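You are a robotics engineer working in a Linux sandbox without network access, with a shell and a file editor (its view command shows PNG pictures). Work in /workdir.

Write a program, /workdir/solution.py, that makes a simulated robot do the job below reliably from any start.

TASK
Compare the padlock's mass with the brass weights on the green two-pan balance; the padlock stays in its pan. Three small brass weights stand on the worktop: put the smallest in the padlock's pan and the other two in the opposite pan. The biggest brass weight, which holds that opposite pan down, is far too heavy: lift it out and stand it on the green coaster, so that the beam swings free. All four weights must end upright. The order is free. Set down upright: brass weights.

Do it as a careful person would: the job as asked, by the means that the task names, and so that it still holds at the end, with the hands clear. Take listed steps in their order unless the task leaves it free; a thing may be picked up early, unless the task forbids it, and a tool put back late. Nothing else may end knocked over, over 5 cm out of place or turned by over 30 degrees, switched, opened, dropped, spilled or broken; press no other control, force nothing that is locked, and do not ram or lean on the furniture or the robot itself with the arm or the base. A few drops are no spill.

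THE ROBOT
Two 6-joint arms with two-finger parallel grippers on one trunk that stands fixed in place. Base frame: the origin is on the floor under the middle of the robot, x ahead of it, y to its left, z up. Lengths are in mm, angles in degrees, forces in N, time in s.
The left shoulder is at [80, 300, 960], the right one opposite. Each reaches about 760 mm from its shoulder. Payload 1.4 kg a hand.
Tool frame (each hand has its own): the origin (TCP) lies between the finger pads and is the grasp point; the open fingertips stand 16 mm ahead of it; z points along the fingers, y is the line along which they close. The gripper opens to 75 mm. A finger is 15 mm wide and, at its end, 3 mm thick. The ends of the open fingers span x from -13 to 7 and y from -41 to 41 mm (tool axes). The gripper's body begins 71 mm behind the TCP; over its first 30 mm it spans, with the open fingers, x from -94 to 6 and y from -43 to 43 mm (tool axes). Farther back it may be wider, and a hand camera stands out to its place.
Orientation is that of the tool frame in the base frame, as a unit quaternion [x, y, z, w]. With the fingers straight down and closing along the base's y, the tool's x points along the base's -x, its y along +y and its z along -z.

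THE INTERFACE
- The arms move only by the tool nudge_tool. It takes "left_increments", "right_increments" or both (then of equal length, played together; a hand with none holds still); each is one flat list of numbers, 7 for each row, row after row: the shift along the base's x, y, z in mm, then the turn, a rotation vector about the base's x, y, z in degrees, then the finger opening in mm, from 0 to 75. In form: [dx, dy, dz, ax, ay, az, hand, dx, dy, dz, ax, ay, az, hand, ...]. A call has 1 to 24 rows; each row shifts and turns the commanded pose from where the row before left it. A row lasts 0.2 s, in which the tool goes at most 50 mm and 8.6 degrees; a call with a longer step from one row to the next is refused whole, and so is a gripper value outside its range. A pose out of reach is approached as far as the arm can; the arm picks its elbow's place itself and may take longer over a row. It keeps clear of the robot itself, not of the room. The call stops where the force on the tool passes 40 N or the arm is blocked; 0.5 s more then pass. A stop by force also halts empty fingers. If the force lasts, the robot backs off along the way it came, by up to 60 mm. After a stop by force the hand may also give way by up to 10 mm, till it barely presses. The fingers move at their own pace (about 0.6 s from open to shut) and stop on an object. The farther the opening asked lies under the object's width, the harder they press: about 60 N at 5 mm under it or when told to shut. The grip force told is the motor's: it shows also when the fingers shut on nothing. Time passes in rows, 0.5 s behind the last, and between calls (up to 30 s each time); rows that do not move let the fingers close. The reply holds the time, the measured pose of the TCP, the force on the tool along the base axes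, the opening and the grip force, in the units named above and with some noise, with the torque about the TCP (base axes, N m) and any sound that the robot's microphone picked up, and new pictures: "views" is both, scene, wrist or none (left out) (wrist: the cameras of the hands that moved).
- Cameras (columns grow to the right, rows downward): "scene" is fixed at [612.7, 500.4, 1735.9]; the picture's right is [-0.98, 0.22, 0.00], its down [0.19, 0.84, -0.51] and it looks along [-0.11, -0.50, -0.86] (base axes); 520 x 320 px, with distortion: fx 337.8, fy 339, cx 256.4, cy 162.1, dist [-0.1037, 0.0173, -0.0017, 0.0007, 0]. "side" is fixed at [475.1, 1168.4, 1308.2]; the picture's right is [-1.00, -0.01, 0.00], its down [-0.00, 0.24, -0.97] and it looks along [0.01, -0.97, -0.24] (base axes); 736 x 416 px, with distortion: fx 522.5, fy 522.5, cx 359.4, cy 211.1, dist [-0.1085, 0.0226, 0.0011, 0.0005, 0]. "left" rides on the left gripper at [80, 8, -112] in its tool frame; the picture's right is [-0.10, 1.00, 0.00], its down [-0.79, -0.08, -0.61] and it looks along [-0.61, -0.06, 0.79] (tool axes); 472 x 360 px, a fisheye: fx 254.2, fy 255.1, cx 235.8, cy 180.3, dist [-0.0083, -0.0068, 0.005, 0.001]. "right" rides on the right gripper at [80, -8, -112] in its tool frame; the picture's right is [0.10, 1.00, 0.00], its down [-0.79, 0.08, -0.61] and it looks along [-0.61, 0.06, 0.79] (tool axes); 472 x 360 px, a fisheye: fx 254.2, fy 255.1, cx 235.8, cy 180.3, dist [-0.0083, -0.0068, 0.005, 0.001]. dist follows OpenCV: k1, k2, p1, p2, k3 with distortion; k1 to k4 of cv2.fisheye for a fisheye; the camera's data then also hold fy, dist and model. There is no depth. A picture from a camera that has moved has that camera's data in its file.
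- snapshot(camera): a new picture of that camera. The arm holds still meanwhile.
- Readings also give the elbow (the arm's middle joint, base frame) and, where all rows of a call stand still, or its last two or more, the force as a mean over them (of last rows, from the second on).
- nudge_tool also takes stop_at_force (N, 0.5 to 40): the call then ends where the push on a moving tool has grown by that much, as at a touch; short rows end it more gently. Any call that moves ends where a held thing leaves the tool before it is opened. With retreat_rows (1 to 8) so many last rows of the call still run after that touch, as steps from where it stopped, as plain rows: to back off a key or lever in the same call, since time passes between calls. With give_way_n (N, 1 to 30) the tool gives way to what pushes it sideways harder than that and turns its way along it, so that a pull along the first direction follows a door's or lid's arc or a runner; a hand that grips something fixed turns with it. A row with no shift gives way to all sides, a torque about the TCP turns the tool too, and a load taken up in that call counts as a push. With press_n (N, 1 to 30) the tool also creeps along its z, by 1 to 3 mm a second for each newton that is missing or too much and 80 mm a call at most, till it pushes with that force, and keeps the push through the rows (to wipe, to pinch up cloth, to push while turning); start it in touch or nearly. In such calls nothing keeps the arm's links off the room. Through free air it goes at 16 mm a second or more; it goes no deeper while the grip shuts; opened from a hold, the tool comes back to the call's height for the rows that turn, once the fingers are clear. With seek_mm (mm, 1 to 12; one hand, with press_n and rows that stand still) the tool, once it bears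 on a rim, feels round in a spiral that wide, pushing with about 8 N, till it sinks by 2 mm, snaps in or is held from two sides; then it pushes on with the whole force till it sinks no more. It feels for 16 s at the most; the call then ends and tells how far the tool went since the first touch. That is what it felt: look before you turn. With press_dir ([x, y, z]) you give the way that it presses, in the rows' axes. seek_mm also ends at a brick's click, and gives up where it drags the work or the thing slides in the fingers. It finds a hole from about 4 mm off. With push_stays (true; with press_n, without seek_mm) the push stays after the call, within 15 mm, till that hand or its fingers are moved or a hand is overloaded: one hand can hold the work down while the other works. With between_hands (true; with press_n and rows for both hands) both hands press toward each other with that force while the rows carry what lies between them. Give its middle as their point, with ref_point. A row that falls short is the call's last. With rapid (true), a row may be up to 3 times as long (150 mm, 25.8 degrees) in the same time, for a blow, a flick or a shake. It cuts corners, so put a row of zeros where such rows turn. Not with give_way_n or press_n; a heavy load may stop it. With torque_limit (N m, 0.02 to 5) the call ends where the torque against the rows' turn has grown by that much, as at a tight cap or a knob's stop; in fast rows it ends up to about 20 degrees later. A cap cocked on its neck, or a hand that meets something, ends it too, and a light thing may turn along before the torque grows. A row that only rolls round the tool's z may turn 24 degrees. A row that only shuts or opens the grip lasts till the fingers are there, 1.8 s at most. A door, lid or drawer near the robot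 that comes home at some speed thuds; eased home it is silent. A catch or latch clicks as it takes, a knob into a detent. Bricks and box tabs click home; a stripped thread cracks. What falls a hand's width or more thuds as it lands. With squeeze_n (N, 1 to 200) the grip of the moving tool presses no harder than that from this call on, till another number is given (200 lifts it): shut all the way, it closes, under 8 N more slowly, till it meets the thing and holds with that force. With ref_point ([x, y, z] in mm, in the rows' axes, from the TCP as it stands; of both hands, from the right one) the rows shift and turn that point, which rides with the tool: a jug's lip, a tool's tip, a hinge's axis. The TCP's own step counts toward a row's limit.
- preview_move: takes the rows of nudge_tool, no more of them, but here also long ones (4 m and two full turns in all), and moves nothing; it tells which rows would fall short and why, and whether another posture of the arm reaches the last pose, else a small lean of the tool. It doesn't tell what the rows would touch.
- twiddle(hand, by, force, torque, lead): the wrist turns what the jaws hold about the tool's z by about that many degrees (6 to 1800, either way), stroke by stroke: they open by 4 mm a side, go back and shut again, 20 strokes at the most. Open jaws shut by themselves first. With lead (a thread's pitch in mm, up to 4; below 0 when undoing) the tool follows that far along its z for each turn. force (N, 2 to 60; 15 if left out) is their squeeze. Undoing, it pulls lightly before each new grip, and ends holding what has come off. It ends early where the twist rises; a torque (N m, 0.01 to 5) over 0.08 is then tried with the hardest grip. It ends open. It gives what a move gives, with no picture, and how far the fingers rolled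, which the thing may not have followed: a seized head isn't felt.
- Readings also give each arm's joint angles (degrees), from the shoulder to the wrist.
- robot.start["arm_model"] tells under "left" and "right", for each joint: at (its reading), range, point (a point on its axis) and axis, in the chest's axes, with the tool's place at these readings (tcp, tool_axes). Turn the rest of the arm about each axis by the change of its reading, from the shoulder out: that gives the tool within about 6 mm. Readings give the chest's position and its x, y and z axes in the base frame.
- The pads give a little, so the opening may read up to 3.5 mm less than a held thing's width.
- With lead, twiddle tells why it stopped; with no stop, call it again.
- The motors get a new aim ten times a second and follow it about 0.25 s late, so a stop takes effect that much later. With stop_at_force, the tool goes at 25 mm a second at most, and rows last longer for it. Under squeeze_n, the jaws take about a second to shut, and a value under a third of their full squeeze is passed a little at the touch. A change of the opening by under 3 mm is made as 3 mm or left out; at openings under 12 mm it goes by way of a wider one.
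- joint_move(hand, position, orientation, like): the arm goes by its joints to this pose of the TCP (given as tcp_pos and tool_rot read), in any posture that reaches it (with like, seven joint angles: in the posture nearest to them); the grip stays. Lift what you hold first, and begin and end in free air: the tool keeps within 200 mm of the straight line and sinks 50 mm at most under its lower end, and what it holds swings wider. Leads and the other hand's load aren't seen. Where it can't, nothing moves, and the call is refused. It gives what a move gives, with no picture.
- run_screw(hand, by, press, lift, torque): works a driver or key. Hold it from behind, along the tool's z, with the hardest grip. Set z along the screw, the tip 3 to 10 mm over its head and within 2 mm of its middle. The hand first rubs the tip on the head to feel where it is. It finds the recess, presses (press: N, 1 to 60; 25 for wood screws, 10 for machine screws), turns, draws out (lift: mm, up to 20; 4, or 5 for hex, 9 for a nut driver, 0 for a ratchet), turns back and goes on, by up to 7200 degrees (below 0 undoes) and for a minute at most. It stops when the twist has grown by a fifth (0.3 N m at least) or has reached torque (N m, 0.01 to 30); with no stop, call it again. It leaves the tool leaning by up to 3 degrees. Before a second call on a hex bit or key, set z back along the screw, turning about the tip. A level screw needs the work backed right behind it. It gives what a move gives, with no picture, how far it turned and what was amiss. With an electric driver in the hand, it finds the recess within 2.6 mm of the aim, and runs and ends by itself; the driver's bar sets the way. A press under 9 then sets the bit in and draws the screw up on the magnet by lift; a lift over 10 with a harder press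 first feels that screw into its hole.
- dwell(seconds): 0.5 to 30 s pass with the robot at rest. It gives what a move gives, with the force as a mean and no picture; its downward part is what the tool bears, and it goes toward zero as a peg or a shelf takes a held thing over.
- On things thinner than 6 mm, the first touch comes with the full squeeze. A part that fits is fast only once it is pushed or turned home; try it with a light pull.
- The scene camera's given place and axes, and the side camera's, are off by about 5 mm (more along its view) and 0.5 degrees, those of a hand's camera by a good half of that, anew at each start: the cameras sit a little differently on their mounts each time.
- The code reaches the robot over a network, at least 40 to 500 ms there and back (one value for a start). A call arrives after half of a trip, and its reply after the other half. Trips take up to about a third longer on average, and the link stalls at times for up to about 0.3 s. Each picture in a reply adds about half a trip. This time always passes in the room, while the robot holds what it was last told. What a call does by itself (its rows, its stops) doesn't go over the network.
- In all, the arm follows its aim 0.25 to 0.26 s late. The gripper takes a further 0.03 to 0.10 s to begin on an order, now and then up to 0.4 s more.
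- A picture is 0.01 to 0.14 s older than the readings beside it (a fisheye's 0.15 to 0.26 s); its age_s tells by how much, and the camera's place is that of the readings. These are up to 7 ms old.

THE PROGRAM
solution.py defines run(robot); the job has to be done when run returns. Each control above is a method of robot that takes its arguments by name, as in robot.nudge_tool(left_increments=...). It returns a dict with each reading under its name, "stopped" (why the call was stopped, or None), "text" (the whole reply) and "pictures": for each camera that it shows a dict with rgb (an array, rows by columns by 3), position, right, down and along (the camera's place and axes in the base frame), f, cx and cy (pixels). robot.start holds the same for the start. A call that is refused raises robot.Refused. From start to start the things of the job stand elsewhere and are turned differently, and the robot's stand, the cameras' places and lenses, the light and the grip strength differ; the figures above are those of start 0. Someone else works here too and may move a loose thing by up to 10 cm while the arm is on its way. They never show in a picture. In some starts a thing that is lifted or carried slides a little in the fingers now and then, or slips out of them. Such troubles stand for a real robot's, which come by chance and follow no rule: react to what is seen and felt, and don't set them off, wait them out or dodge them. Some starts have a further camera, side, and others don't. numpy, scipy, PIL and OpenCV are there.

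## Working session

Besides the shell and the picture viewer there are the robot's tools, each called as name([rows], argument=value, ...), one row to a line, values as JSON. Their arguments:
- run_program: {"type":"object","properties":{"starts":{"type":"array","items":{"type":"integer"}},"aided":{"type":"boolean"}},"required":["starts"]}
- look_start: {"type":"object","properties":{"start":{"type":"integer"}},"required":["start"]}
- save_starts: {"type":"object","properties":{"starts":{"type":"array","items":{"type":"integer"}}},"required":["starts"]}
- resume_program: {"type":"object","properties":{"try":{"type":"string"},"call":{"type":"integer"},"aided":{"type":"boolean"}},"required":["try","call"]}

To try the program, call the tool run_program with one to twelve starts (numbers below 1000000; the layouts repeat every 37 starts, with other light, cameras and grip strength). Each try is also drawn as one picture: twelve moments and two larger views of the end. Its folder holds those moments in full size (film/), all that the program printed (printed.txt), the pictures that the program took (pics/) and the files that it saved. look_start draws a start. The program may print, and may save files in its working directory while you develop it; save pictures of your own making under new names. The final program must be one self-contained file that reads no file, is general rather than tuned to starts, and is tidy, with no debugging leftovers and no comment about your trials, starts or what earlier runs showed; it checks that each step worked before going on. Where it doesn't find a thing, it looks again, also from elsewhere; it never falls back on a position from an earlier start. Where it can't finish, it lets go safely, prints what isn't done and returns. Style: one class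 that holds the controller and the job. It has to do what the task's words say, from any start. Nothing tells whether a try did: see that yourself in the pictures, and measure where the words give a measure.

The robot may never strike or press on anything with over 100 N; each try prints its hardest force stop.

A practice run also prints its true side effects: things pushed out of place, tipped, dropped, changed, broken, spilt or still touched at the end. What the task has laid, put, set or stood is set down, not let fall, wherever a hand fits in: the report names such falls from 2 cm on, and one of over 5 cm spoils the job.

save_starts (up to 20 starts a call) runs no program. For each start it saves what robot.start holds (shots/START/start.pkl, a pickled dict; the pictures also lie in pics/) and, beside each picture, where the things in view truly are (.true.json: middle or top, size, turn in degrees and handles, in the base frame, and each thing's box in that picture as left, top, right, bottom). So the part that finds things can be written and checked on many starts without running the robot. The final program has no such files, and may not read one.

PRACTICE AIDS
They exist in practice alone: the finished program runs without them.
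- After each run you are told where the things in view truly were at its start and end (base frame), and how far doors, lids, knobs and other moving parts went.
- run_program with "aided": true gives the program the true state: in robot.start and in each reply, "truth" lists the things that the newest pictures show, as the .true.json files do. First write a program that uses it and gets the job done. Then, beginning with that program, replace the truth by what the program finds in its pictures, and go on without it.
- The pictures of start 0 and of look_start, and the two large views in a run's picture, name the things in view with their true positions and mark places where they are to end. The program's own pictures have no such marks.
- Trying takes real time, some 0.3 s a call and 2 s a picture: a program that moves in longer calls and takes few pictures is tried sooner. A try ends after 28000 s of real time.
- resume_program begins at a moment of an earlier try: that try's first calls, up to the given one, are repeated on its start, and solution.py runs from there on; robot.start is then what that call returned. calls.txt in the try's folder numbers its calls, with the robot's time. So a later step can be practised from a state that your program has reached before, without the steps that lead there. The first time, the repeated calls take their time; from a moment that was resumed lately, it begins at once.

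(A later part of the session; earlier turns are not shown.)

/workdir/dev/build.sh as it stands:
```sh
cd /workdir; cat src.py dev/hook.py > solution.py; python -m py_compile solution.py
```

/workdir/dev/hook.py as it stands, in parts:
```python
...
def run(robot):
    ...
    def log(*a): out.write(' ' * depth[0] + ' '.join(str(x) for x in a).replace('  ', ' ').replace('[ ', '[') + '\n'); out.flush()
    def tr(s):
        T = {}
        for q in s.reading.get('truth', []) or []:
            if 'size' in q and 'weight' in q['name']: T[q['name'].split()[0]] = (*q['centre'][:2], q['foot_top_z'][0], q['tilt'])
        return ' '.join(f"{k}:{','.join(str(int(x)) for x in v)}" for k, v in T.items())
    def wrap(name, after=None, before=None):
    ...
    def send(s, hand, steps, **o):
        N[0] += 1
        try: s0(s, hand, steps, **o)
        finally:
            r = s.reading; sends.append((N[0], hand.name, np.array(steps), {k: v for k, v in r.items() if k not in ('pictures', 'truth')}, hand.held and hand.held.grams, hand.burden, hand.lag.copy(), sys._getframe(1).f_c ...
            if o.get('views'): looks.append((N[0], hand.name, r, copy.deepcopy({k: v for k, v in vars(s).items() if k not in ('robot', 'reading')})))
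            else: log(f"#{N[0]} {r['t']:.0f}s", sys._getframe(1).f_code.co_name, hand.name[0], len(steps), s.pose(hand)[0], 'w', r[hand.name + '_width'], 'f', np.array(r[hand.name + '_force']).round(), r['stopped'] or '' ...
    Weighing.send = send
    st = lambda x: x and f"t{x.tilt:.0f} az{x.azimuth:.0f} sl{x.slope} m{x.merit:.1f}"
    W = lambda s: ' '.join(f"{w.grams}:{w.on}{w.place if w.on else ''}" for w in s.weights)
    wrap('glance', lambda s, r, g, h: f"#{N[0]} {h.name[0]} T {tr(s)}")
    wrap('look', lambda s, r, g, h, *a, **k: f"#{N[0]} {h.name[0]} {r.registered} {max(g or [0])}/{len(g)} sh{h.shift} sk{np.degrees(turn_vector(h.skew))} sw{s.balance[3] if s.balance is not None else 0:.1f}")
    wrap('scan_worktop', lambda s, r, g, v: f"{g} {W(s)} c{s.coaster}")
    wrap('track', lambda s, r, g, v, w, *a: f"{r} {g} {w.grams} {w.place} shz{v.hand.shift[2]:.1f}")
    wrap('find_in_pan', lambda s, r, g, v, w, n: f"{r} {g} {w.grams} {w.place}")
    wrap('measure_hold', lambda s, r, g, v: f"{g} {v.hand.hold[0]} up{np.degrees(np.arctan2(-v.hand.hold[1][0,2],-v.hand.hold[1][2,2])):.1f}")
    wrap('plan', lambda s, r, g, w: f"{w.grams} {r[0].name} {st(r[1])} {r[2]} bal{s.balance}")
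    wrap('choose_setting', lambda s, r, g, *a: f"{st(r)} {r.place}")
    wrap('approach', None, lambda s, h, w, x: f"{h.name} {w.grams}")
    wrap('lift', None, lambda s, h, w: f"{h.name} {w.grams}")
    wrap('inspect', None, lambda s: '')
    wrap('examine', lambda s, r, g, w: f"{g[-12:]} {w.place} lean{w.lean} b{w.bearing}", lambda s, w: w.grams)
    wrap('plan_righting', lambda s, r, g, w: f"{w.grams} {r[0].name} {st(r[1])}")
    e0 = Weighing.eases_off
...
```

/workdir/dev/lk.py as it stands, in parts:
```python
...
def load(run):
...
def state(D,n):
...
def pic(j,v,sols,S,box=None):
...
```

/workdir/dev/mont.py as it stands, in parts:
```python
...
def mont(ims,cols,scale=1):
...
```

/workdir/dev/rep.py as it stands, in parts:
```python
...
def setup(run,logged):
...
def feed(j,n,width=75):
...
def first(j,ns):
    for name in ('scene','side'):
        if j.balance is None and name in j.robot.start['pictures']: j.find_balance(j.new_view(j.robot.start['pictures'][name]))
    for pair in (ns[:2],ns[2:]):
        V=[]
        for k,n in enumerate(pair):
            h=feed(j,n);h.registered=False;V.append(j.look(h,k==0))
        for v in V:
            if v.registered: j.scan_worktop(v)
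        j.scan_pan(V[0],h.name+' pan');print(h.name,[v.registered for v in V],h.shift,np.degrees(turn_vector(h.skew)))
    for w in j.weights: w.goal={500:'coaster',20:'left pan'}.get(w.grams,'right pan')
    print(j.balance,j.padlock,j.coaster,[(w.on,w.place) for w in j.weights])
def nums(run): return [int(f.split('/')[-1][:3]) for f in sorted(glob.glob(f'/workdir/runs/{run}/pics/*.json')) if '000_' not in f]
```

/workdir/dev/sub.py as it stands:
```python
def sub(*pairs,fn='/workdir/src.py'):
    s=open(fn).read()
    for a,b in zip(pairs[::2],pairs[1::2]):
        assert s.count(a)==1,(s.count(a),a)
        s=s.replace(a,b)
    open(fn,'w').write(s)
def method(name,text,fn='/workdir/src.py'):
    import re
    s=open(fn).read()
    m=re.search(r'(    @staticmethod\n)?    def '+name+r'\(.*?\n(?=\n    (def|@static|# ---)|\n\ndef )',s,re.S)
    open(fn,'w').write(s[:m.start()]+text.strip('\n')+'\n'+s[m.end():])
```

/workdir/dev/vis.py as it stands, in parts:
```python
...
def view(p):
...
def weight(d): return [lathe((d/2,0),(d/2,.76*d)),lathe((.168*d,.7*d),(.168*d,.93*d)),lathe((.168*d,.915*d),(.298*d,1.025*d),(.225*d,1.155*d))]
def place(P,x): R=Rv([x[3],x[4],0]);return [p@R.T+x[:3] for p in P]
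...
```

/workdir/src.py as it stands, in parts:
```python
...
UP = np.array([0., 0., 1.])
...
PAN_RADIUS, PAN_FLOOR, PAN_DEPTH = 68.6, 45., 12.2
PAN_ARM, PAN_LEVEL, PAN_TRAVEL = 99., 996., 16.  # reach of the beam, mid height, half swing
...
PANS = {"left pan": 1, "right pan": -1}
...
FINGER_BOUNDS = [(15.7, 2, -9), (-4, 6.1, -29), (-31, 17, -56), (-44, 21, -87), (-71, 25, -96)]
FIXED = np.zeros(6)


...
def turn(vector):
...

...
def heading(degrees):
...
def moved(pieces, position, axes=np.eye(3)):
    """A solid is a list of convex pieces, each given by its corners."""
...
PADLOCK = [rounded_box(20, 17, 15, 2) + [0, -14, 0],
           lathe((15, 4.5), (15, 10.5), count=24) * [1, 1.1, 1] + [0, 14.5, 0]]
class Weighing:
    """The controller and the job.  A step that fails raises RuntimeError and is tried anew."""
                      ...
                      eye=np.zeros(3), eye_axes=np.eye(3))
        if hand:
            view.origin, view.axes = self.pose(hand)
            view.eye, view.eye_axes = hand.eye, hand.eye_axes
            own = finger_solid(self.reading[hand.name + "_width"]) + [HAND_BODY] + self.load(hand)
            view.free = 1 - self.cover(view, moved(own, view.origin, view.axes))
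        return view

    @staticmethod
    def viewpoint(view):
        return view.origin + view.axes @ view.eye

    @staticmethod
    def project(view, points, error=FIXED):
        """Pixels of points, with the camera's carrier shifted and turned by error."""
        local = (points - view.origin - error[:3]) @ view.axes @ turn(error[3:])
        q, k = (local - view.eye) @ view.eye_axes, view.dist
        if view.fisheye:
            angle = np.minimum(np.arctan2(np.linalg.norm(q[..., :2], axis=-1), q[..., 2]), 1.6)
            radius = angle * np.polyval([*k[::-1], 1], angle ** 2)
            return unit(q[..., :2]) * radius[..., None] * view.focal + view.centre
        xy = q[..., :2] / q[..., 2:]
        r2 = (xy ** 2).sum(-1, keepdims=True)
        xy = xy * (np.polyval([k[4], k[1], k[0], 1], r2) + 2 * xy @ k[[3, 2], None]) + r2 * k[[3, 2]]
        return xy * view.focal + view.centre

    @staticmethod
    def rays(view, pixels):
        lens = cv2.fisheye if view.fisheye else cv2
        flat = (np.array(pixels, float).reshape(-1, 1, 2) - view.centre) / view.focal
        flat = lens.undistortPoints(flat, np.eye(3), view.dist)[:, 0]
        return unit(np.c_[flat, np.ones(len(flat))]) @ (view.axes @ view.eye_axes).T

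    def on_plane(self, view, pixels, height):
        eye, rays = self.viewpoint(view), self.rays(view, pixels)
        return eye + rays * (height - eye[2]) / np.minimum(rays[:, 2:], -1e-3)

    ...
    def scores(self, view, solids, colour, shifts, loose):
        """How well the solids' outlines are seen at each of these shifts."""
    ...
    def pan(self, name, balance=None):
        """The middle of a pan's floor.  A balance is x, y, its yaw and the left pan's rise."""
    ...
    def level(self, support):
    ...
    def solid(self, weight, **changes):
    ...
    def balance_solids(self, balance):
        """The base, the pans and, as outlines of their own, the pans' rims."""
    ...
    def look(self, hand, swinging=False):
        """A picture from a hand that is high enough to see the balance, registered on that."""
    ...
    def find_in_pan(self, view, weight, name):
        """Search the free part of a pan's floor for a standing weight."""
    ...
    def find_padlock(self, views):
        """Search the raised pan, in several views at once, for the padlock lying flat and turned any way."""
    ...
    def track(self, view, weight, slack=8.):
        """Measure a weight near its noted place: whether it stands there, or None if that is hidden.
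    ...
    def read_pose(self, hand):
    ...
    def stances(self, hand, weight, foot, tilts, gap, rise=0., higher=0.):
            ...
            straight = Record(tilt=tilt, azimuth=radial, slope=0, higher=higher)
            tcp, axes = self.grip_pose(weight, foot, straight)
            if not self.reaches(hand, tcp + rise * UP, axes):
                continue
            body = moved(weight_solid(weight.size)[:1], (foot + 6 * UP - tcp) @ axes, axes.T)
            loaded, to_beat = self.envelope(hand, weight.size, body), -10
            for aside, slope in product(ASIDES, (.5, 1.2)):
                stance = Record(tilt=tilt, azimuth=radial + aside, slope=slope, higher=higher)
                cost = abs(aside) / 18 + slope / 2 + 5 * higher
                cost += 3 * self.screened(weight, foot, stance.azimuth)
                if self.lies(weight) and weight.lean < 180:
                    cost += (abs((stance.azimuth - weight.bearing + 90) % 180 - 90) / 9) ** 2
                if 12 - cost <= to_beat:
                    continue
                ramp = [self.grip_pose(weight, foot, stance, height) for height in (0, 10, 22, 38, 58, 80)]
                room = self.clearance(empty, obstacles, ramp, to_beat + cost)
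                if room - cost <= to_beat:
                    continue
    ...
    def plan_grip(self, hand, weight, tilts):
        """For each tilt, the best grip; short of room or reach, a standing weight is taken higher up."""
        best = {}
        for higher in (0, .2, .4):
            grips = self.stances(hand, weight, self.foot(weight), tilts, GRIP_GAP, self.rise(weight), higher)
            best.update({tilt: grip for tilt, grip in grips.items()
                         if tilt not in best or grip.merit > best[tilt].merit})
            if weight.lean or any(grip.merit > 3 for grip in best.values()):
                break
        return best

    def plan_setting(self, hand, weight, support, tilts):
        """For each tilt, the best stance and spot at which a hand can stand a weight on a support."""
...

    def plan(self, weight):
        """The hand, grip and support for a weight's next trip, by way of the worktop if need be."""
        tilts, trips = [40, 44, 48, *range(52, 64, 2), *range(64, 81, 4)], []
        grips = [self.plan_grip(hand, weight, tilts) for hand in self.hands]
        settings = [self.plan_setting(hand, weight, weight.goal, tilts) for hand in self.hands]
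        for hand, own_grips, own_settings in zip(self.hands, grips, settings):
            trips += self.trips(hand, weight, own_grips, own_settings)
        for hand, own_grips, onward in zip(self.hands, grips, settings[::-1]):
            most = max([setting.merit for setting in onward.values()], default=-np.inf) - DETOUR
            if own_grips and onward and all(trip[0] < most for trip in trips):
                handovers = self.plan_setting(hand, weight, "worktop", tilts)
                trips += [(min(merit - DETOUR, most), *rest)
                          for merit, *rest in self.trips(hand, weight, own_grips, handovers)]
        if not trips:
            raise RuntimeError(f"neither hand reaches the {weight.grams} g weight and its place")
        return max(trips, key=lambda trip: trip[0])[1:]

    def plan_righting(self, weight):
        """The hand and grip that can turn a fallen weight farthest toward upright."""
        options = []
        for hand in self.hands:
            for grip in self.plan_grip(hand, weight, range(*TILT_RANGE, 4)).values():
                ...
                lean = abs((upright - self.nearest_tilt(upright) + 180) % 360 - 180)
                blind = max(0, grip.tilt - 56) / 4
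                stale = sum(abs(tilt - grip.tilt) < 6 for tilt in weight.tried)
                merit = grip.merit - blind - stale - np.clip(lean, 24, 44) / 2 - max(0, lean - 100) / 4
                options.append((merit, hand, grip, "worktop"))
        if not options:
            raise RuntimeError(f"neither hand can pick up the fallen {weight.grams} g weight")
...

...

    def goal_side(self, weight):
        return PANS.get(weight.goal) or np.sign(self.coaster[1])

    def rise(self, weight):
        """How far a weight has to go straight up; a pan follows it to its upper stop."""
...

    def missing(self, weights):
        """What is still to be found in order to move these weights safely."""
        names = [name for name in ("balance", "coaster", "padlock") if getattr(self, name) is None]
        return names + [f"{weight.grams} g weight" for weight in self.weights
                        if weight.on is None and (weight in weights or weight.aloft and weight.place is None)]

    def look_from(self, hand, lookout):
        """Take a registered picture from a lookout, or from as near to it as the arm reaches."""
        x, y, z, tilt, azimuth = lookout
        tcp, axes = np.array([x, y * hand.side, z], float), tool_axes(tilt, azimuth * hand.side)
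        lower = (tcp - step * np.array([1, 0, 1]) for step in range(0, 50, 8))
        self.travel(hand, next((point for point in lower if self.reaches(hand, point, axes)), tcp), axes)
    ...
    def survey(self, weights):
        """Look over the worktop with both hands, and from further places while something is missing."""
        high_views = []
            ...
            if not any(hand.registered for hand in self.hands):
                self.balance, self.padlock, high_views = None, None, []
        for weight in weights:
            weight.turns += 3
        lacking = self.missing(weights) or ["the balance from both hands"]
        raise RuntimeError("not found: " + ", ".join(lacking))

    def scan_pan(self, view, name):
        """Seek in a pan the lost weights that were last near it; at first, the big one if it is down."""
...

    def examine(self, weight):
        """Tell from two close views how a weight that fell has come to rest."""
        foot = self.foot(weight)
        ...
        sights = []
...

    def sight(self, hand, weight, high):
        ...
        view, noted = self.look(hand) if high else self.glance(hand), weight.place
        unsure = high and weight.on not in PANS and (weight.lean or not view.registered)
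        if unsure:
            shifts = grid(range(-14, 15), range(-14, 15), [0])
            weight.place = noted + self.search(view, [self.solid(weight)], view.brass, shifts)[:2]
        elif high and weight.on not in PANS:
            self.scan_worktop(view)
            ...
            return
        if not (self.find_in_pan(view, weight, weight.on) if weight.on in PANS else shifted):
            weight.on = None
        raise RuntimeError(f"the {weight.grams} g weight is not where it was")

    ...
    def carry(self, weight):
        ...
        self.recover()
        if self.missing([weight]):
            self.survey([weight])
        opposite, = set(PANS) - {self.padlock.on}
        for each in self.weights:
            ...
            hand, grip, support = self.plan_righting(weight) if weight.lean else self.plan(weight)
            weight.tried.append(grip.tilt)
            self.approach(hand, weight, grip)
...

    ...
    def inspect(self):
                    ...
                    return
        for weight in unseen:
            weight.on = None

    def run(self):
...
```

```bash
cd /workdir/dev && cat > q6.py <<'E'
from rep import *
run=sys.argv[1];j=setup(run,sys.argv[2]);a,b=int(sys.argv[3]),int(sys.argv[4]);skip=eval(sys.argv[5]);ims=[]
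for n in nums(run):
    if a<=n<=b:
        h=feed(j,n);tcp,T=j.read_pose(h);tilt=np.degrees(np.arccos(-T[2,2]))
        print(f"{n}{h.name[0]} {tcp.round().astype(int)} t{tilt:.0f} az{np.degrees(np.arctan2(T[1,2],T[0,2])):.0f}",end=' | ')
E
python q6.py 038_start405 039_start405 18 215 None
```

```text
19r [ 662 -108 1073] t65 az5 | 22r [ 683 -105 1027] t66 az4 | 29l [ 481  164 1110] t53 az-12 | 31l [ 465  178 1076] t33 az-8 | 35r [ 482 -156 1090] t47 az14 | 38r [ 468 -178 1059] t28 az10 | 44l [ 634  -76 1084] t84 az-32 | 47l [ 480  161 1107] t53 az-13 | 49l [ 466  183 1078] t33 az-7 | 53r [ 480 -157 1099] t48 az14 | 56r [ 469 -179 1057] t28 az10 | 61l [ 639  -77 1085] t83 az-31 | 64l [ 480  159 1113] t53 az-13 | 67l [ 465  184 1074] t33 az-7 | 71r [ 482 -160 1098] t47 az15 | 73r [ 470 -177 1058] t28 az10 | 77r [ 633 -121 1075] t58 az17 | 79r [ 657 -111 1031] t58 az17 | 82r [ 672 -106 1014] t59 az17 | 84r [ 673 -106  991] t57 az17 | 89r [ 675 -104  995] t58 az17 | 99l [490 -54 995] t57 az-37 | 102l [497 -83 967] t57 az-38 | 104l [507 -89 943] t58 az-37 | 106l [512 -94 932] t57 az-38 | 109l [513 -91 930] t57 az-38 | 114l [513 -92 978] t57 az-38 | 117l [ 605   97 1129] t59 az-4 | 119l [ 625  105 1074] t57 az-4 | 129l [ 629  101 1085] t59 az-4 | 134r [ 623 -249  994] t50 az4 | 136r [ 637 -237  948] t50 az5 | 138r [ 649 -238  922] t49 az5 | 141r [ 657 -238  913] t49 az5 | 146r [ 658 -239  912] t50 az4 | 152r [ 639 -240  958] t50 az4 | 155r [ 652 -128 1078] t59 az15 | 160r [ 680 -127 1043] t60 az15 | 194l [ 477  158 1123] t53 az-12 | 197l [ 459  177 1086] t34 az-8 | 200r [ 481 -159 1100] t48 az14 | 202r [ 468 -177 1061] t28 az8 | 206l [ 516   58 1134] t53 az-3 | 208l [ 469   41 1061] t33 az-16 | 211r [ 522  -57 1110] t47 az4 | 214r [ 471  -36 1032] t28 az17 | 
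```

```bash
cd /workdir && python dev/lk.py 039_start405 3 1.3 "(60,100,400,360)" 15 17 32
```

```text
(no output)
```

View /workdir/dev/m.png

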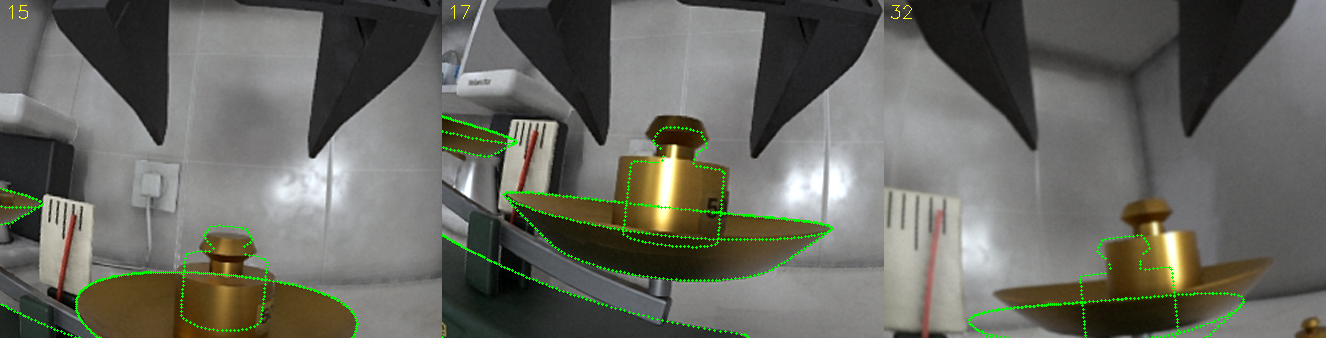

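```bash
cd /workdir/dev && cat > q7.py <<'E'
from rep import *
from lk import state
import re
G=[];f0=Weighing.fit
def fit(s,*a,**k):
    r=f0(s,*a,**k);G.append(r.good);return r
Weighing.fit=fit
for f in sorted(glob.glob('/workdir/runs/03[1-9]*/log.txt')):
    t=open(f).read();D=None
    for m in re.finditer(r'plan 500 (\w+) t(\d+) az(\S+).*\napproach \w+ 500\n(?:.*\n)*? glance #(\d+) . T .*500:(\d+),(-?\d+),(\d+).*\n look #\d+ . (\w+)',t):
        if int(m[7])<950: continue
        D=D or pickle.load(open(f[:-3]+'pkl','rb'));j,h=state(D,int(m[4]));v=j.look(h);w=j.weights[0]
        true=np.array([int(m[5]),int(m[6])])+j.balance[:2]-[680,round(j.balance[1]/50)*50]
        old=w.place-true;ok=j.find_in_pan(v,w,'right pan')
        print(f[14:-8].replace('start',''),m[1][0],m[2],int(v.registered),int(ok),f'{G[-1]:.2f}',old.round().astype(int),(w.place-true).round().astype(int),end=' | ')
E
timeout 570 python q7.py
```

```text
031_172 r 72 1 1 0.87 [0 0] [0 0] | 031_172 r 68 1 1 0.77 [1 0] [0 0] | 031_53 r 64 1 1 0.56 [-1 -1] [-1  0] | 031_53 r 68 1 1 0.52 [-2 -1] [ 0 -1] | 031_68 r 64 1 1 0.77 [1 0] [2 0] | 031_68 r 76 1 1 0.82 [ 1 -1] [ 1 -1] | 031_70 r 64 1 1 0.68 [0 0] [0 0] | 031_96 r 64 1 1 0.73 [-1  0] [1 0] | 032_172 r 72 1 1 0.77 [-1  0] [0 0] | 032_172 r 72 1 1 0.82 [0 0] [0 0] | 032_172 r 64 1 1 0.70 [0 0] [-1  0] | 032_53 r 64 1 1 0.62 [0 0] [0 0] | 032_68 r 64 1 1 0.79 [0 0] [1 0] | 032_96 r 68 1 1 0.76 [0 0] [1 0] | 033_24 r 76 1 1 0.80 [0 0] [-1  0] | 034_24 r 76 1 1 0.75 [0 0] [1 0] | 035_221 r 64 1 1 0.69 [-2 -1] [-1  0] | 035_246 r 76 1 1 0.69 [0 0] [0 0] | 035_246 r 76 1 1 0.73 [1 0] [ 1 -1] | 035_283 r 72 1 1 0.74 [-2 -1] [0 0] | 037_317 r 64 1 1 0.73 [0 0] [ 1 -1] | 037_319 r 68 1 1 0.74 [0 0] [1 0] | 037_321 r 68 1 1 0.76 [-2  0] [-1  0] | 037_324 r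 60 1 1 0.75 [0 0] [1 0] | 037_325 r 72 1 1 0.76 [0 0] [ 1 -1] | 037_326 r 80 1 1 0.81 [1 0] [1 0] | 037_328 r 62 1 1 0.71 [1 0] [1 0] | 037_331 r 68 1 1 0.74 [1 0] [1 0] | 039_403 r 68 1 1 0.72 [-2 -1] [0 0] | 039_404 r 68 1 1 0.68 [-5 -1] [-4 -1] | 039_405 r 68 1 1 0.81 [30  4] [0 0] | 039_405 l 80 0 0 0.26 [-3 -1] [-3 -1] | 039_405 r 60 1 1 0.72 [-8 -2] [0 0] | 039_406 r 64 1 1 0.74 [1 0] [1 0] | 
```

```bash
cd /workdir && python - <<'E'
import sys; sys.path.insert(0,'dev')
from sub import *
sub('''    def plan(self, weight):
''','''    @staticmethod
    def grip_cost(hand, weight, grip):
        """What speaks against a grip besides its room: a poor view of the weight, and failed tries."""
        if weight.on in PANS:
            blind = 6 * (PANS[weight.on] != hand.side)
        else:
            blind = max(0, grip.tilt - 56) / 4
        return blind + 2 * sum(name == hand.name and abs(tilt - grip.tilt) < 6 for name, tilt in weight.tried)

    def trips(self, hand, weight, grips, settings):
        """The merit, hand, grip and support of each trip that keeps the weight nearly upright."""
        trips = []
        for grip, setting in product(grips.values(), settings.values()):
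            lean = abs(setting.tilt - grip.tilt)
            merit = min(grip.merit, setting.merit) + (grip.merit + setting.merit - 24) / 5
            merit -= self.grip_cost(hand, weight, grip) + lean / 8 + grip.tilt / 100
            trips += [(merit, hand, grip, setting.on)] * (lean <= 12)
        return trips

    def plan(self, weight):
''',
'''                blind = max(0, grip.tilt - 56) / 4
                stale = sum(abs(tilt - grip.tilt) < 6 for tilt in weight.tried)
                merit = grip.merit - blind - stale - np.clip(lean, 24, 44) / 2 - max(0, lean - 100) / 4
                options.append((merit, hand, grip, "worktop"))
''','''                cost = self.grip_cost(hand, weight, grip) + np.clip(lean, 24, 44) / 2 + max(0, lean - 100) / 4
                options.append((grip.merit - cost, hand, grip, "worktop"))
''',
'weight.tried.append(grip.tilt)','weight.tried.append((hand.name, grip.tilt))',
'''    def goal_side(self, weight):
        return PANS.get(weight.goal) or np.sign(self.coaster[1])

''','',
'FIXED = np.zeros(6)\n','DETOUR = 7.  # the cost of handing a weight over by way of the worktop, in mm of room\nFIXED = np.zeros(6)\n',
'''        unsure = high and weight.on not in PANS and (weight.lean or not view.registered)
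        if unsure:
''','''        unsure = high and weight.on not in PANS and (weight.lean or not view.registered)
        if high and weight.on in PANS and view.registered:
            self.find_in_pan(view, weight, weight.on)
        elif unsure:
''',
'''        if not (self.find_in_pan(view, weight, weight.on) if weight.on in PANS else shifted):
            weight.on = None
''','''        if not shifted:
            weight.on = None
''',
'''        if self.missing([weight]):
            self.survey([weight])
''','''        if self.missing(self.weights):
            self.survey([weight])
''')
method('missing','''
    def missing(self, weights):
        """What is still to be found in order to move these weights safely.

        That includes the big weight for as long as the pan opposite the padlock is down.
        """
        names = [name for name in ("balance", "coaster", "padlock") if getattr(self, name) is None]
        held_down = bool(names) or self.level(self.padlock.on) > PAN_LEVEL + PAN_TRAVEL / 2
        return names + [f"{weight.grams} g weight" for weight in self.weights
                        if weight.on is None and (weight in weights or weight.grams == 500 and held_down)]
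''')
E
grep -n "goal_side\|aloft" src.py | cut -c1-140; cd dev; python q6.py 038_start404 039_start404 18 90 None; echo; python q6.py 038_start403 039_start403 195 330 None
```

```text
120:                               aloft=grams == 500, fell=False, turns=0, tried=[])
1097:            if weight.on is None and weight.aloft and near:
1174:        hand.held, weight.on, weight.aloft = weight, "hand", True
19r [ 664 -106 1076] t68 az-5 | 22r [ 658  -94 1036] t67 az-5 | 24r [ 684  -98 1020] t69 az-5 | 27r [ 698 -101 1004] t68 az-5 | 30r [ 702 -104 1002] t68 az-4 | 36r [ 559 -130 1079] t68 az-4 | 38r [ 537  -62 1003] t68 az30 | 41r [ 535  -75 1002] t67 az29 | 43r [534 -76 966] t68 az29 | 55r [524 -81 968] t68 az29 | 61l [ 500  -52 1001] t43 az-39 | 65l [ 539 -137 1000] t63 az-18 | 67l [ 572 -140  977] t64 az-29 | 70l [ 582 -145  951] t63 az-30 | 72l [ 590 -147  945] t64 az-30 | 76l [ 590 -147  941] t64 az-30 | 81l [ 573 -139  980] t63 az-31 | 85l [ 532  293 1030] t64 az-3 | 87l [540 286 979] t63 az-3 | 
195r [529  13 928] t57 az36 | 200r [525  11 977] t57 az36 | 203r [ 611 -116 1120] t57 az20 | 206r [ 633 -117 1074] t56 az20 | 213r [ 634 -115 1082] t56 az20 | 215r [ 626 -118 1102] t56 az20 | 218r [ 618 -120 1119] t56 az20 | 221l [ 479  164 1112] t52 az-17 | 223l [ 466  181 1073] t33 az-15 | 227r [ 483 -153 1116] t52 az18 | 229r [ 466 -172 1077] t32 az15 | 232l [ 522   61 1118] t52 az-8 | 234l [ 471   48 1051] t32 az-27 | 238r [ 523  -54 1123] t52 az9 | 240r [ 473  -33 1057] t32 az25 | 243l [ 543  302 1109] t52 az-38 | 246l [ 501  328 1042] t38 az-17 | 249r [ 539 -291 1112] t52 az38 | 251r [ 507 -320 1047] t37 az18 | 254l [ 483  159 1108] t52 az-17 | 257l [ 465  182 1073] t33 az-15 | 260r [ 487 -151 1109] t52 az16 | 262r [ 467 -171 1075] t33 az15 | 265l [ 481  160 1110] t51 az-18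 | 
```

```bash
cd /workdir/dev && sed -n 76,84p ../runs/038_start404/calls.txt | tr '\n' ';'; python q6.py 038_start404 039_start404 85 100 None; python - <<'E'
import cv2,glob,sys
sys.path.insert(0,'.');from mont import mont
ims=[]
for run,ns in (('038_start404',(81,85,87)),('038_start403',(213,218,227))):
    for n in ns:
        im=cv2.imread(glob.glob(f'../runs/{run}/pics/{n:03d}_*.png')[0])[::-1,::-1][90:,40:432].copy();cv2.putText(im,f'{run[-3:]} {n}',(5,18),0,.6,(0,255,255),1);ims.append(im)
cv2.imwrite('m.png',mont(ims,3))
E
```

```text
76 140.3 s nudge_tool;77 141.4 s nudge_tool;78 142.2 s nudge_tool;79 145.0 s nudge_tool;80 146.2 s nudge_tool;81 146.9 s nudge_tool;82 150.3 s nudge_tool;83 153.7 s nudge_tool;84 154.5 s nudge_tool;85l [ 532  293 1030] t64 az-3 | 87l [540 286 979] t63 az-3 | 99l [ 488  168 1112] t50 az-16 | 
```

View /workdir/dev/m.png

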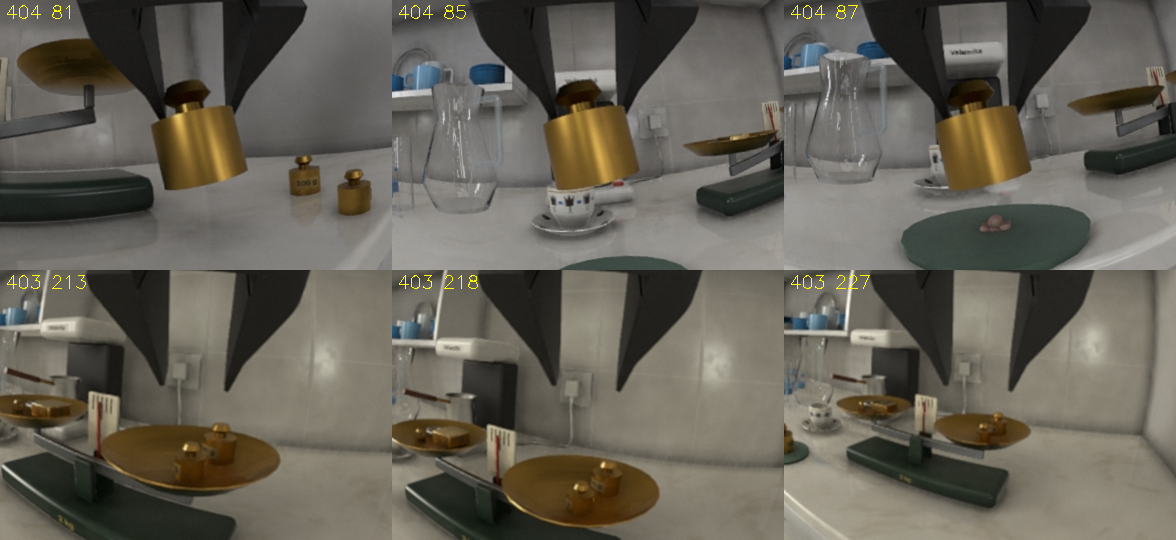

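```bash
cd /workdir && python - <<'E'
import sys; sys.path.insert(0,'dev')
from sub import *
sub('cost = abs(aside) / 18 + slope / 2 + 5 * higher\n','cost = abs(aside) / 18 + slope / 2 + 70 * higher ** 2\n',
'for higher in (0, .2, .4):','for higher in (0, .17, .33):')
E
cd dev; cat > q8.py <<'E'
from rep import *
G=[];f0=Weighing.fit
def fit(s,*a,**k):
    r=f0(s,*a,**k);G.append(round(float(r.good),2));return r
Weighing.fit=fit
j=setup('038_start403','039_start403');first(j,nums(j.run_)[:4]);off=j.balance[:2]-[680,0]
W=j.weights;W[0].on='coaster';W[0].place=j.coaster
for w,p,on in zip(W[1:],((655,105),(696,-118),(655,-110)),('left pan','right pan','right pan')): w.on=on;w.place=p+off
j.balance[3]=-16;ims=[]
for n in (203,206,213,215,218,227,238):
    h=feed(j,n,35 if n<220 else 75)
    if n in(203,227,238): h.registered=False
    G.clear();v=j.look(h,True);g=max(G);w=W[3];w.on='right pan';w.place=(655,-110)+off
    if n<210: continue
    c=j.project(v,j.pan('right pan'));x,y=472-c[0],360-c[1]
    ims.append(cv2.resize(pic(j,v,j.balance_solids(j.balance)[3:]+[j.solid(w) for w in W[2:]],2,(x-100,y-60,min(472,x+100),min(360,y+50))),(400,220)))
    G.clear();t=j.track(v,w);a=list(G);w.on=None;G.clear();f=j.find_in_pan(v,w,'right pan')
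    print(n,v.registered,g,h.shift,f'sw{j.balance[3]:.1f}','track',t,a,'find',f,G,w.place-off)
cv2.imwrite('m.png',mont(ims[:3],3))
E
python q8.py | tail -5
```

```text
213 True 0.6 [ 1.6 -7.1 -8.6] sw0.2 track False [0.23] find False [0.39] [ 655. -110.]
215 True 0.59 [ 1.5 -7.1 -8. ] sw0.3 track False [0.24] find False [0.3] [ 655. -110.]
218 True 0.66 [-2.8 -6.5 -8. ] sw0.3 track False [0.19] find False [0.37] [ 655. -110.]
227 True 0.62 [-2.6 -6.8 -5.4] sw0.4 track False [0.31] find False [0.48] [ 655. -110.]
238 True 0.59 [-0.9 -6.8 -5.8] sw0.9 track False [0.23] find False [0.44] [ 655. -110.]
```

View /workdir/dev/m.png

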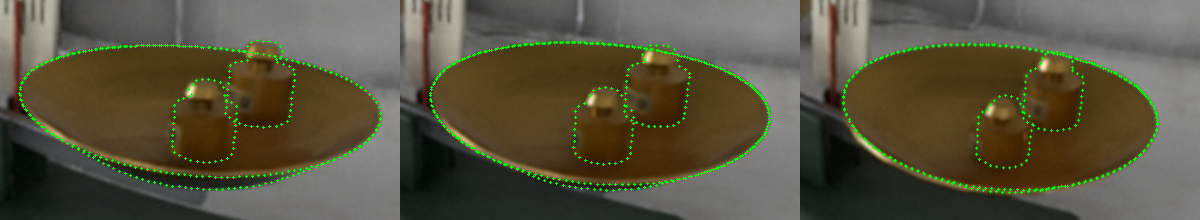

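```bash
cd /workdir/dev && cat > q9.py <<'E'
from rep import *
from lk import state
import re,copy
G=[];f0=Weighing.fit
def fit(s,*a,**k):
    r=f0(s,*a,**k);G.append(float(r.good));return r
Weighing.fit=fit
GA=(1,1.6,2.5);R=[]
def ev(j,v,w,tag):
    v=Record(**{**vars(v),'hand':None});mid=j.pan(w.on)[:2];p0=w.place.copy();on=w.on
    others=[o.place for o in j.weights if o.on==on]+([j.padlock.place]*(on==j.padlock.on))
    negs=[p for p in (mid+28*heading(a)[:2] for a in range(0,360,45)) if min(np.linalg.norm(p-o) for o in others)>(45 if on==j.padlock.on else 36)][:2]
    for k,p in enumerate([p0]+negs):
        row=[]
        for g in GA:
            u=Record(**{**vars(v),'rgb':v.rgb*g});w.place=p.copy();G.clear();j.track(u,w);row.append(G[-1] if G else np.nan)
        R.append((k==0,w.grams,*row))
    w.place=p0
    if tag: print(tag,np.round(R[-1-len(negs)][2:],2).tolist())
for f in sorted(glob.glob('/workdir/runs/03[1-9]*/log.txt'))[::1]:
    t=open(f).read();D=None
    for m in re.finditer(r'look #(\d+) . True.*\n *track \w+ \[.*?\] (20|50|100) ',t):
        D=D or pickle.load(open(f[:-3]+'pkl','rb'));j,h=state(D,int(m[1]));w=[w for w in j.weights if w.grams==int(m[2])][0]
        if w.on in PANS: ev(j,j.look(h,True),w,None)
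j=setup('038_start403','039_start403');first(j,nums(j.run_)[:4]);off=j.balance[:2]-[680,0];W=j.weights;W[0].on=None
for w,p,on in zip(W[1:],((655,105),(696,-118),(655,-110)),('left pan','right pan','right pan')): w.on=on;w.place=p+off
for n in (213,215,218):
    h=feed(j,n,35);h.registered=False;ev(j,j.look(h,True),W[3],n)
R=np.array(R,float);pickle.dump(R,open('q9.pkl','wb'))
for k,g in enumerate(GA):
    P,N=R[R[:,0]==1,2+k],R[R[:,0]==0,2+k];print(g,len(P),len(N),'pos',np.nanpercentile(P,[0,3,10,50]).round(2).tolist(),'neg',np.nanpercentile(N,[50,90,97,100]).round(2).tolist())
E
timeout 575 python q9.py | tail -6
```

```text
left [True, True] [-0.1 -1.8  1. ] [-2.5  1.9  0.1]
right [True, True] [-4.6 -5.9  0.2] [ 2.7  2.2 -5.2]
[683.3  -6.4  -0.   16. ] None [566.5 247.6] [('right pan', array([ 701.1, -106.3])), ('worktop', array([541.3,  75.6])), ('worktop', array([ 614. , -231.8])), ('worktop', array([534.3,   7.3]))]Traceback (most recent call last):
  File "/workdir/dev/q9.py", line 28, in <module>
    h=feed(j,n,35);h.registered=False;ev(j,j.look(h,True),W[3],n)
                                      ~~^^^^^^^^^^^^^^^^^^^^^^^^^
  File "/workdir/dev/q9.py", line 11, in ev
    others=[o.place for o in j.weights if o.on==on]+([j.padlock.place]*(on==j.padlock.on))
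                                                      ^^^^^^^^^^^^^^^
AttributeError: 'NoneType' object has no attribute 'place'
```

```bash
cd /workdir/dev && python - <<'E'
s=open('rep.py').read()
s=s.replace("    for pair in (ns[:2],ns[2:]):\n","    H=[]\n    for pair in (ns[:2],ns[2:]):\n").replace("        j.scan_pan(V[0],h.name+' pan');","        H.append(V[0]);j.scan_pan(V[0],h.name+' pan');").replace("    for w in j.weights: w.goal","    j.find_padlock(H)\n    for w in j.weights: w.goal")
open('rep.py','w').write(s)
E
timeout 575 python q9.py | tail -7 | cut -c1-200
```

```text
[683.3  -6.4  -0.   16. ] namespace(on='left pan', place=array([696.5,  88.6]), yaw=np.float64(6.1086523819801535)) [566.5 247.6] [('right pan', array([ 701.1, -106.3])), ('worktop', array([541.3,  75
213 [0.23, 0.31, 0.37]
215 [0.22, 0.29, 0.37]
218 [0.17, 0.24, 0.59]
1 78 99 pos [0.17, 0.25, 0.43, 0.59] neg [0.23, 0.31, 0.36, 0.42]
1.6 78 99 pos [0.24, 0.32, 0.52, 0.68] neg [0.26, 0.36, 0.4, 0.43]
2.5 78 99 pos [0.37, 0.4, 0.57, 0.74] neg [0.31, 0.42, 0.46, 0.54]
```

```bash
cd /workdir && python - <<'E'
import sys; sys.path.insert(0,'dev')
from sub import *
sub('''                self.balance, self.padlock, high_views = None, None, []
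''','''                self.balance, self.padlock, high_views = None, None, []
            elif self.presume_in_pans() and not self.missing(weights):
                return
''',
'''    def examine(self, weight):
''','''    def presume_in_pans(self):
        """Brass on brass is hard to see: a weight stood in its pan and found nowhere else counts as there.

        The beam checks that at the end.  Returns the weights concerned.
        """
        unseen = [weight for weight in self.weights
                  if weight.on is None and weight.aloft and weight.goal in PANS and not weight.fell
                  and np.linalg.norm(weight.place - self.pan(weight.goal)[:2]) < PAN_FLOOR]
        for weight in unseen:
            weight.on = weight.goal
        return unseen

    def examine(self, weight):
''',
'''        for weight in unseen:
            weight.on = None
''','''        for weight in unseen:
            weight.on, weight.fell = None, True
''')
E
awk 'length>110{print FNR": "$0}' src.py; cat > dev/q10.py <<'E'
import sys,pickle,time,glob,json,numpy as np
sys.path.insert(0,'/workdir/dev');from lk import *
import re
for run in sys.argv[1:]:
    t=open(f'/workdir/runs/{run}/log.txt').read();D=load(run)
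    for m in re.finditer(r'plan (\d+) (\w+ t\d+ az\S+) sl\S+ (m\S+ \w+).*\napproach.*\n(?:.*\n)*? glance #(\d+)',t):
        j,h=state(D,int(m[4]));w=[w for w in j.weights if w.grams==int(m[1])][0];w.tried=[];t0=time.time()
        H,g,s=j.plan(w);print(run[-3:],m[1],m[2],m[3],'->',H.name,f't{g.tilt} az{g.azimuth:.0f} h{g.higher} m{g.merit:.1f}',s,f'{time.time()-t0:.0f}s')
E
python dev/q10.py 039_start405 039_start404 035_start283 037_start324 037_start326 2>&1 | cut -c1-120
```

```text
570:             scores.append([self.scores(inside, [moved(PADLOCK, middle, turn(yaw * UP))], view.brass, shifts, 1)
405 500 right t68 az5 m9.9 worktop -> right t68 az5 h0 m9.9 worktop 1s
405 500 left t80 az-34 m5.2 coaster -> right t60 az17 h0 m11.8 worktop 1s
405 500 right t60 az17 m11.7 worktop -> right t60 az17 h0 m11.7 worktop 1s
405 500 left t40 az-20 m11.8 coaster -> left t40 az-20 h0 m11.8 coaster 0s
405 20 left t52 az-40 m11.8 left -> left t52 az-40 h0 m11.8 left pan 2s
405 100 right t52 az5 m11.8 right -> right t52 az5 h0 m11.8 right pan 1s
405 100 right t52 az6 m11.8 right -> right t52 az6 h0 m11.8 right pan 1s
405 50 right t56 az32 m11.8 right -> right t56 az32 h0 m11.8 right pan 2s
404 500 right t68 az-8 m10.1 worktop -> right t68 az-8 h0 m10.1 worktop 0s
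404 500 left t44 az-38 m11.8 coaster -> left t44 az-38 h0 m11.8 coaster 0s
404 20 left t52 az-31 m11.8 left -> left t52 az-31 h0 m11.8 left pan 2s
404 100 right t56 az6 m11.8 right -> right t56 az6 h0 m11.8 right pan 1s
404 50 right t54 az12 m11.8 right -> right t54 az12 h0 m11.8 right pan 2s
283 500 right t72 az-8 m10.4 coaster -> right t72 az-8 h0 m10.4 coaster 0s
283 20 left t54 az-21 m11.8 left -> left t54 az-21 h0 m11.8 left pan 2s
283 100 right t56 az21 m11.8 right -> right t56 az21 h0 m11.8 right pan 1s
283 50 right t56 az52 m0.3 right -> right t56 az52 h0 m0.3 right pan 2s
324 500 right t60 az1 m11.1 worktop -> right t60 az1 h0 m11.1 worktop 1s
324 500 left t40 az-28 m11.8 coaster -> left t40 az-28 h0 m11.8 coaster 1s
324 20 left t54 az-5 m10.0 left -> left t54 az-5 h0 m10.0 left pan 3s
324 100 right t56 az13 m11.8 right -> right t56 az13 h0 m11.8 right pan 1s
324 100 right t54 az39 m8.6 right -> right t54 az39 h0 m8.6 right pan 2s
324 50 right t56 az-9 m6.3 right -> right t56 az-9 h0 m6.3 right pan 2s
326 500 right t80 az5 m8.0 coaster -> right t80 az5 h0 m8.0 coaster 1s
326 20 left t52 az-7 m7.1 left -> left t52 az-7 h0 m7.1 left pan 2s
326 100 right t52 az7 m11.8 right -> right t52 az7 h0 m11.8 right pan 1s
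326 50 right t54 az29 m11.8 right -> right t54 az29 h0 m11.8 right pan 2s
326 50 right t48 az20 m11.8 right -> right t54 az20 h0 m11.8 right pan 2s
```

```bash
cd /workdir && python - <<'E'
import sys; sys.path.insert(0,'dev')
from sub import *
method('plan','''
    def plan(self, weight):
        """The hand, grip and support for a weight's next trip, by way of the worktop if need be.

        A detour is worth no more than the best setting at the goal, to which it has to lead.
        """
        tilts, trips, merits = [40, 44, 48, *range(52, 64, 2), *range(64, 81, 4)], [], []
        grips = [(hand, self.plan_grip(hand, weight, tilts)) for hand in self.hands]
        for hand, own in grips:
            settings = self.plan_setting(hand, weight, weight.goal, tilts)
            merits += [setting.merit for setting in settings.values()]
            trips += self.trips(hand, weight, own, settings)
        for hand, own in grips:
            if own and merits and all(trip[0] < max(merits) - DETOUR for trip in trips):
                detours = self.trips(hand, weight, own, self.plan_setting(hand, weight, "worktop", tilts))
                trips += [(min(merit, max(merits)) - DETOUR, *rest) for merit, *rest in detours]
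        if not trips:
            raise RuntimeError(f"neither hand reaches the {weight.grams} g weight and its place")
        return max(trips, key=lambda trip: trip[0])[1:]
''')
sub('''            scores.append([self.scores(inside, [moved(PADLOCK, middle, turn(yaw * UP))], view.brass, shifts, 1)
                           for yaw in yaws])
''','''            solids = [moved(PADLOCK, middle, turn(yaw * UP)) for yaw in yaws]
            scores.append([self.scores(inside, [solid], view.brass, shifts, loose=1) for solid in solids])
''')
s=open('dev/hook.py').read()
if 'find_padlock' not in s:
    s=s.replace("    wrap('measure_hold'","    wrap('find_padlock', lambda s, r, g, v: f\"{s.padlock and (s.padlock.place - s.pan(s.padlock.on)[:2], round(np.degrees(s.padlock.yaw)))}\")\n    wrap('measure_hold'")
    s=s.replace('sl{x.slope} m','sl{x.slope}{\'H%s\' % x.higher if x.higher else \'\'} m')
    open('dev/hook.py','w').write(s)
E
python dev/q10.py 039_start404 2>&1 | cut -c1-120; sh dev/build.sh; cp src.py dev/src_v10.py; python -c "import solution"
```

```text
404 500 right t68 az-8 m10.1 worktop -> right t68 az-8 h0 m10.1 worktop 1s
404 500 left t44 az-38 m11.8 coaster -> left t44 az-38 h0 m11.8 coaster 0s
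404 20 left t52 az-31 m11.8 left -> left t52 az-31 h0 m11.8 left pan 2s
404 100 right t56 az6 m11.8 right -> right t56 az6 h0 m11.8 right pan 2s
404 50 right t54 az12 m11.8 right -> right t54 az12 h0 m11.8 right pan 2s
```

run_program(starts=[405], aided=true)

```text
start 405: the program ran to its end; ended at 320 s after 164 calls; force stops 0; side effects: none; picture: runs/040_start405/film.png
truly, at the start (base frame, mm): 20 g brass weight middle [522.0, -85.0, 909.0], turned 112.0 degrees; left balance pan top [680.0, 99.0, 1012.0], turned -90.0 degrees; 100 g brass weight middle [655.0, -235.0, 915.0], turned 13.0 degrees; right balance pan top [680.0, -99.0, 980.0], turned -90.0 degrees; 50 g brass weight middle [555.0, 13.0, 912.0], turned 175.0 degrees; 500 g brass weight middle [700.0, -99.0, 1006.0], turned 0.0 degrees; green coaster middle [551.0, 313.0, 902.0], turned -42.0 degrees; dishwasher start button middle [508.0, -212.0, 783.0], slid to -0.0 (shut 0.0, open 2.0); dishwasher power button middle [508.0, 126.0, 783.0], slid to -0.0 (shut 0.0, open 2.0); dishwasher program dial middle [499.0, 67.0, 789.0], turned to 0.0 degrees (shut 0.0, open 240.0); black patterned coffee saucer middle [713.0, 310.0, 908.0], turned 0.0 degrees; black patterned coffee cup middle [720.0, 313.0, 931.0], turned 19.0 degrees; right balance pan middle [680.0, -99.0, 982.0], turned to -9.0 degrees (shut -12.0, open 12.0); left balance pan middle [680.0, 99.0, 1013.0], turned to -9.0 degrees (shut -12.0, open 12.0); padlock middle [695.0, 96.0, 1019.0], turned 0.0 degrees; two-pan balance middle [680.0, 0.0, 967.0], turned -90.0 degrees
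truly, at the end (base frame, mm): 20 g brass weight middle [658.0, 105.0, 1005.0], turned 146.0 degrees; left balance pan top [680.0, 100.0, 996.0], turned -90.0 degrees; 100 g brass weight middle [694.0, -120.0, 1011.0], turned 28.0 degrees; right balance pan top [680.0, -100.0, 996.0], turned -90.0 degrees; 50 g brass weight middle [655.0, -107.0, 1008.0], turned 160.0 degrees; 500 g brass weight middle [550.0, 315.0, 931.0], turned 49.0 degrees; green coaster middle [551.0, 313.0, 902.0], turned -42.0 degrees; dishwasher start button middle [508.0, -212.0, 783.0], slid to -0.0 (shut 0.0, open 2.0); black patterned coffee cup middle [720.0, 313.0, 931.0], turned 19.0 degrees; black patterned coffee saucer middle [713.0, 310.0, 908.0], turned 0.0 degrees; dishwasher power button middle [508.0, 126.0, 783.0], slid to -0.0 (shut 0.0, open 2.0); left balance pan middle [680.0, 100.0, 997.0], turned to -0.1 degrees (shut -12.0, open 12.0); right balance pan middle [680.0, -100.0, 997.0], turned to -0.1 degrees (shut -12.0, open 12.0); dishwasher program dial middle [499.0, 67.0, 789.0], turned to 0.0 degrees (shut 0.0, open 240.0); padlock middle [695.0, 98.0, 1004.0], turned 0.0 degrees; water glass middle [730.0, 590.0, 963.0], turned 25.0 degrees
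truly, parts that move: dishwasher start button slides from 0 (shut) to 2 (open) mm: -0 at the start, -0 to -0 on the way, -0 at the end; dishwasher power button slides from 0 (shut) to 2 (open) mm: -0 at the start, -0 to -0 on the way, -0 at the end; dishwasher program dial turns from 0 (shut) to 240 (open) degrees: 0 at the start, 0 to 0 on the way, 0 at the end; right balance pan turns from -12 (shut) to 12 (open) degrees: -9 at the start, -9 to -9 on the way, -9 at the end; left balance pan turns from -12 (shut) to 12 (open) degrees: -9 at the start, -9 to -9 on the way, -9 at the end; balance beam turns from -9 (shut) to 9 (open) degrees: 9 at the start, -9 to 9 on the way, 0.1 at the end; coffee machine button slides from 0 (shut) to 3 (open) mm: -0 at the start, -0 to -0 on the way, -0 at the end; right balance pan turns from -12 (shut) to 12 (open) degrees: 9 at the start, 9 to 9 on the way, 9 at the end
```

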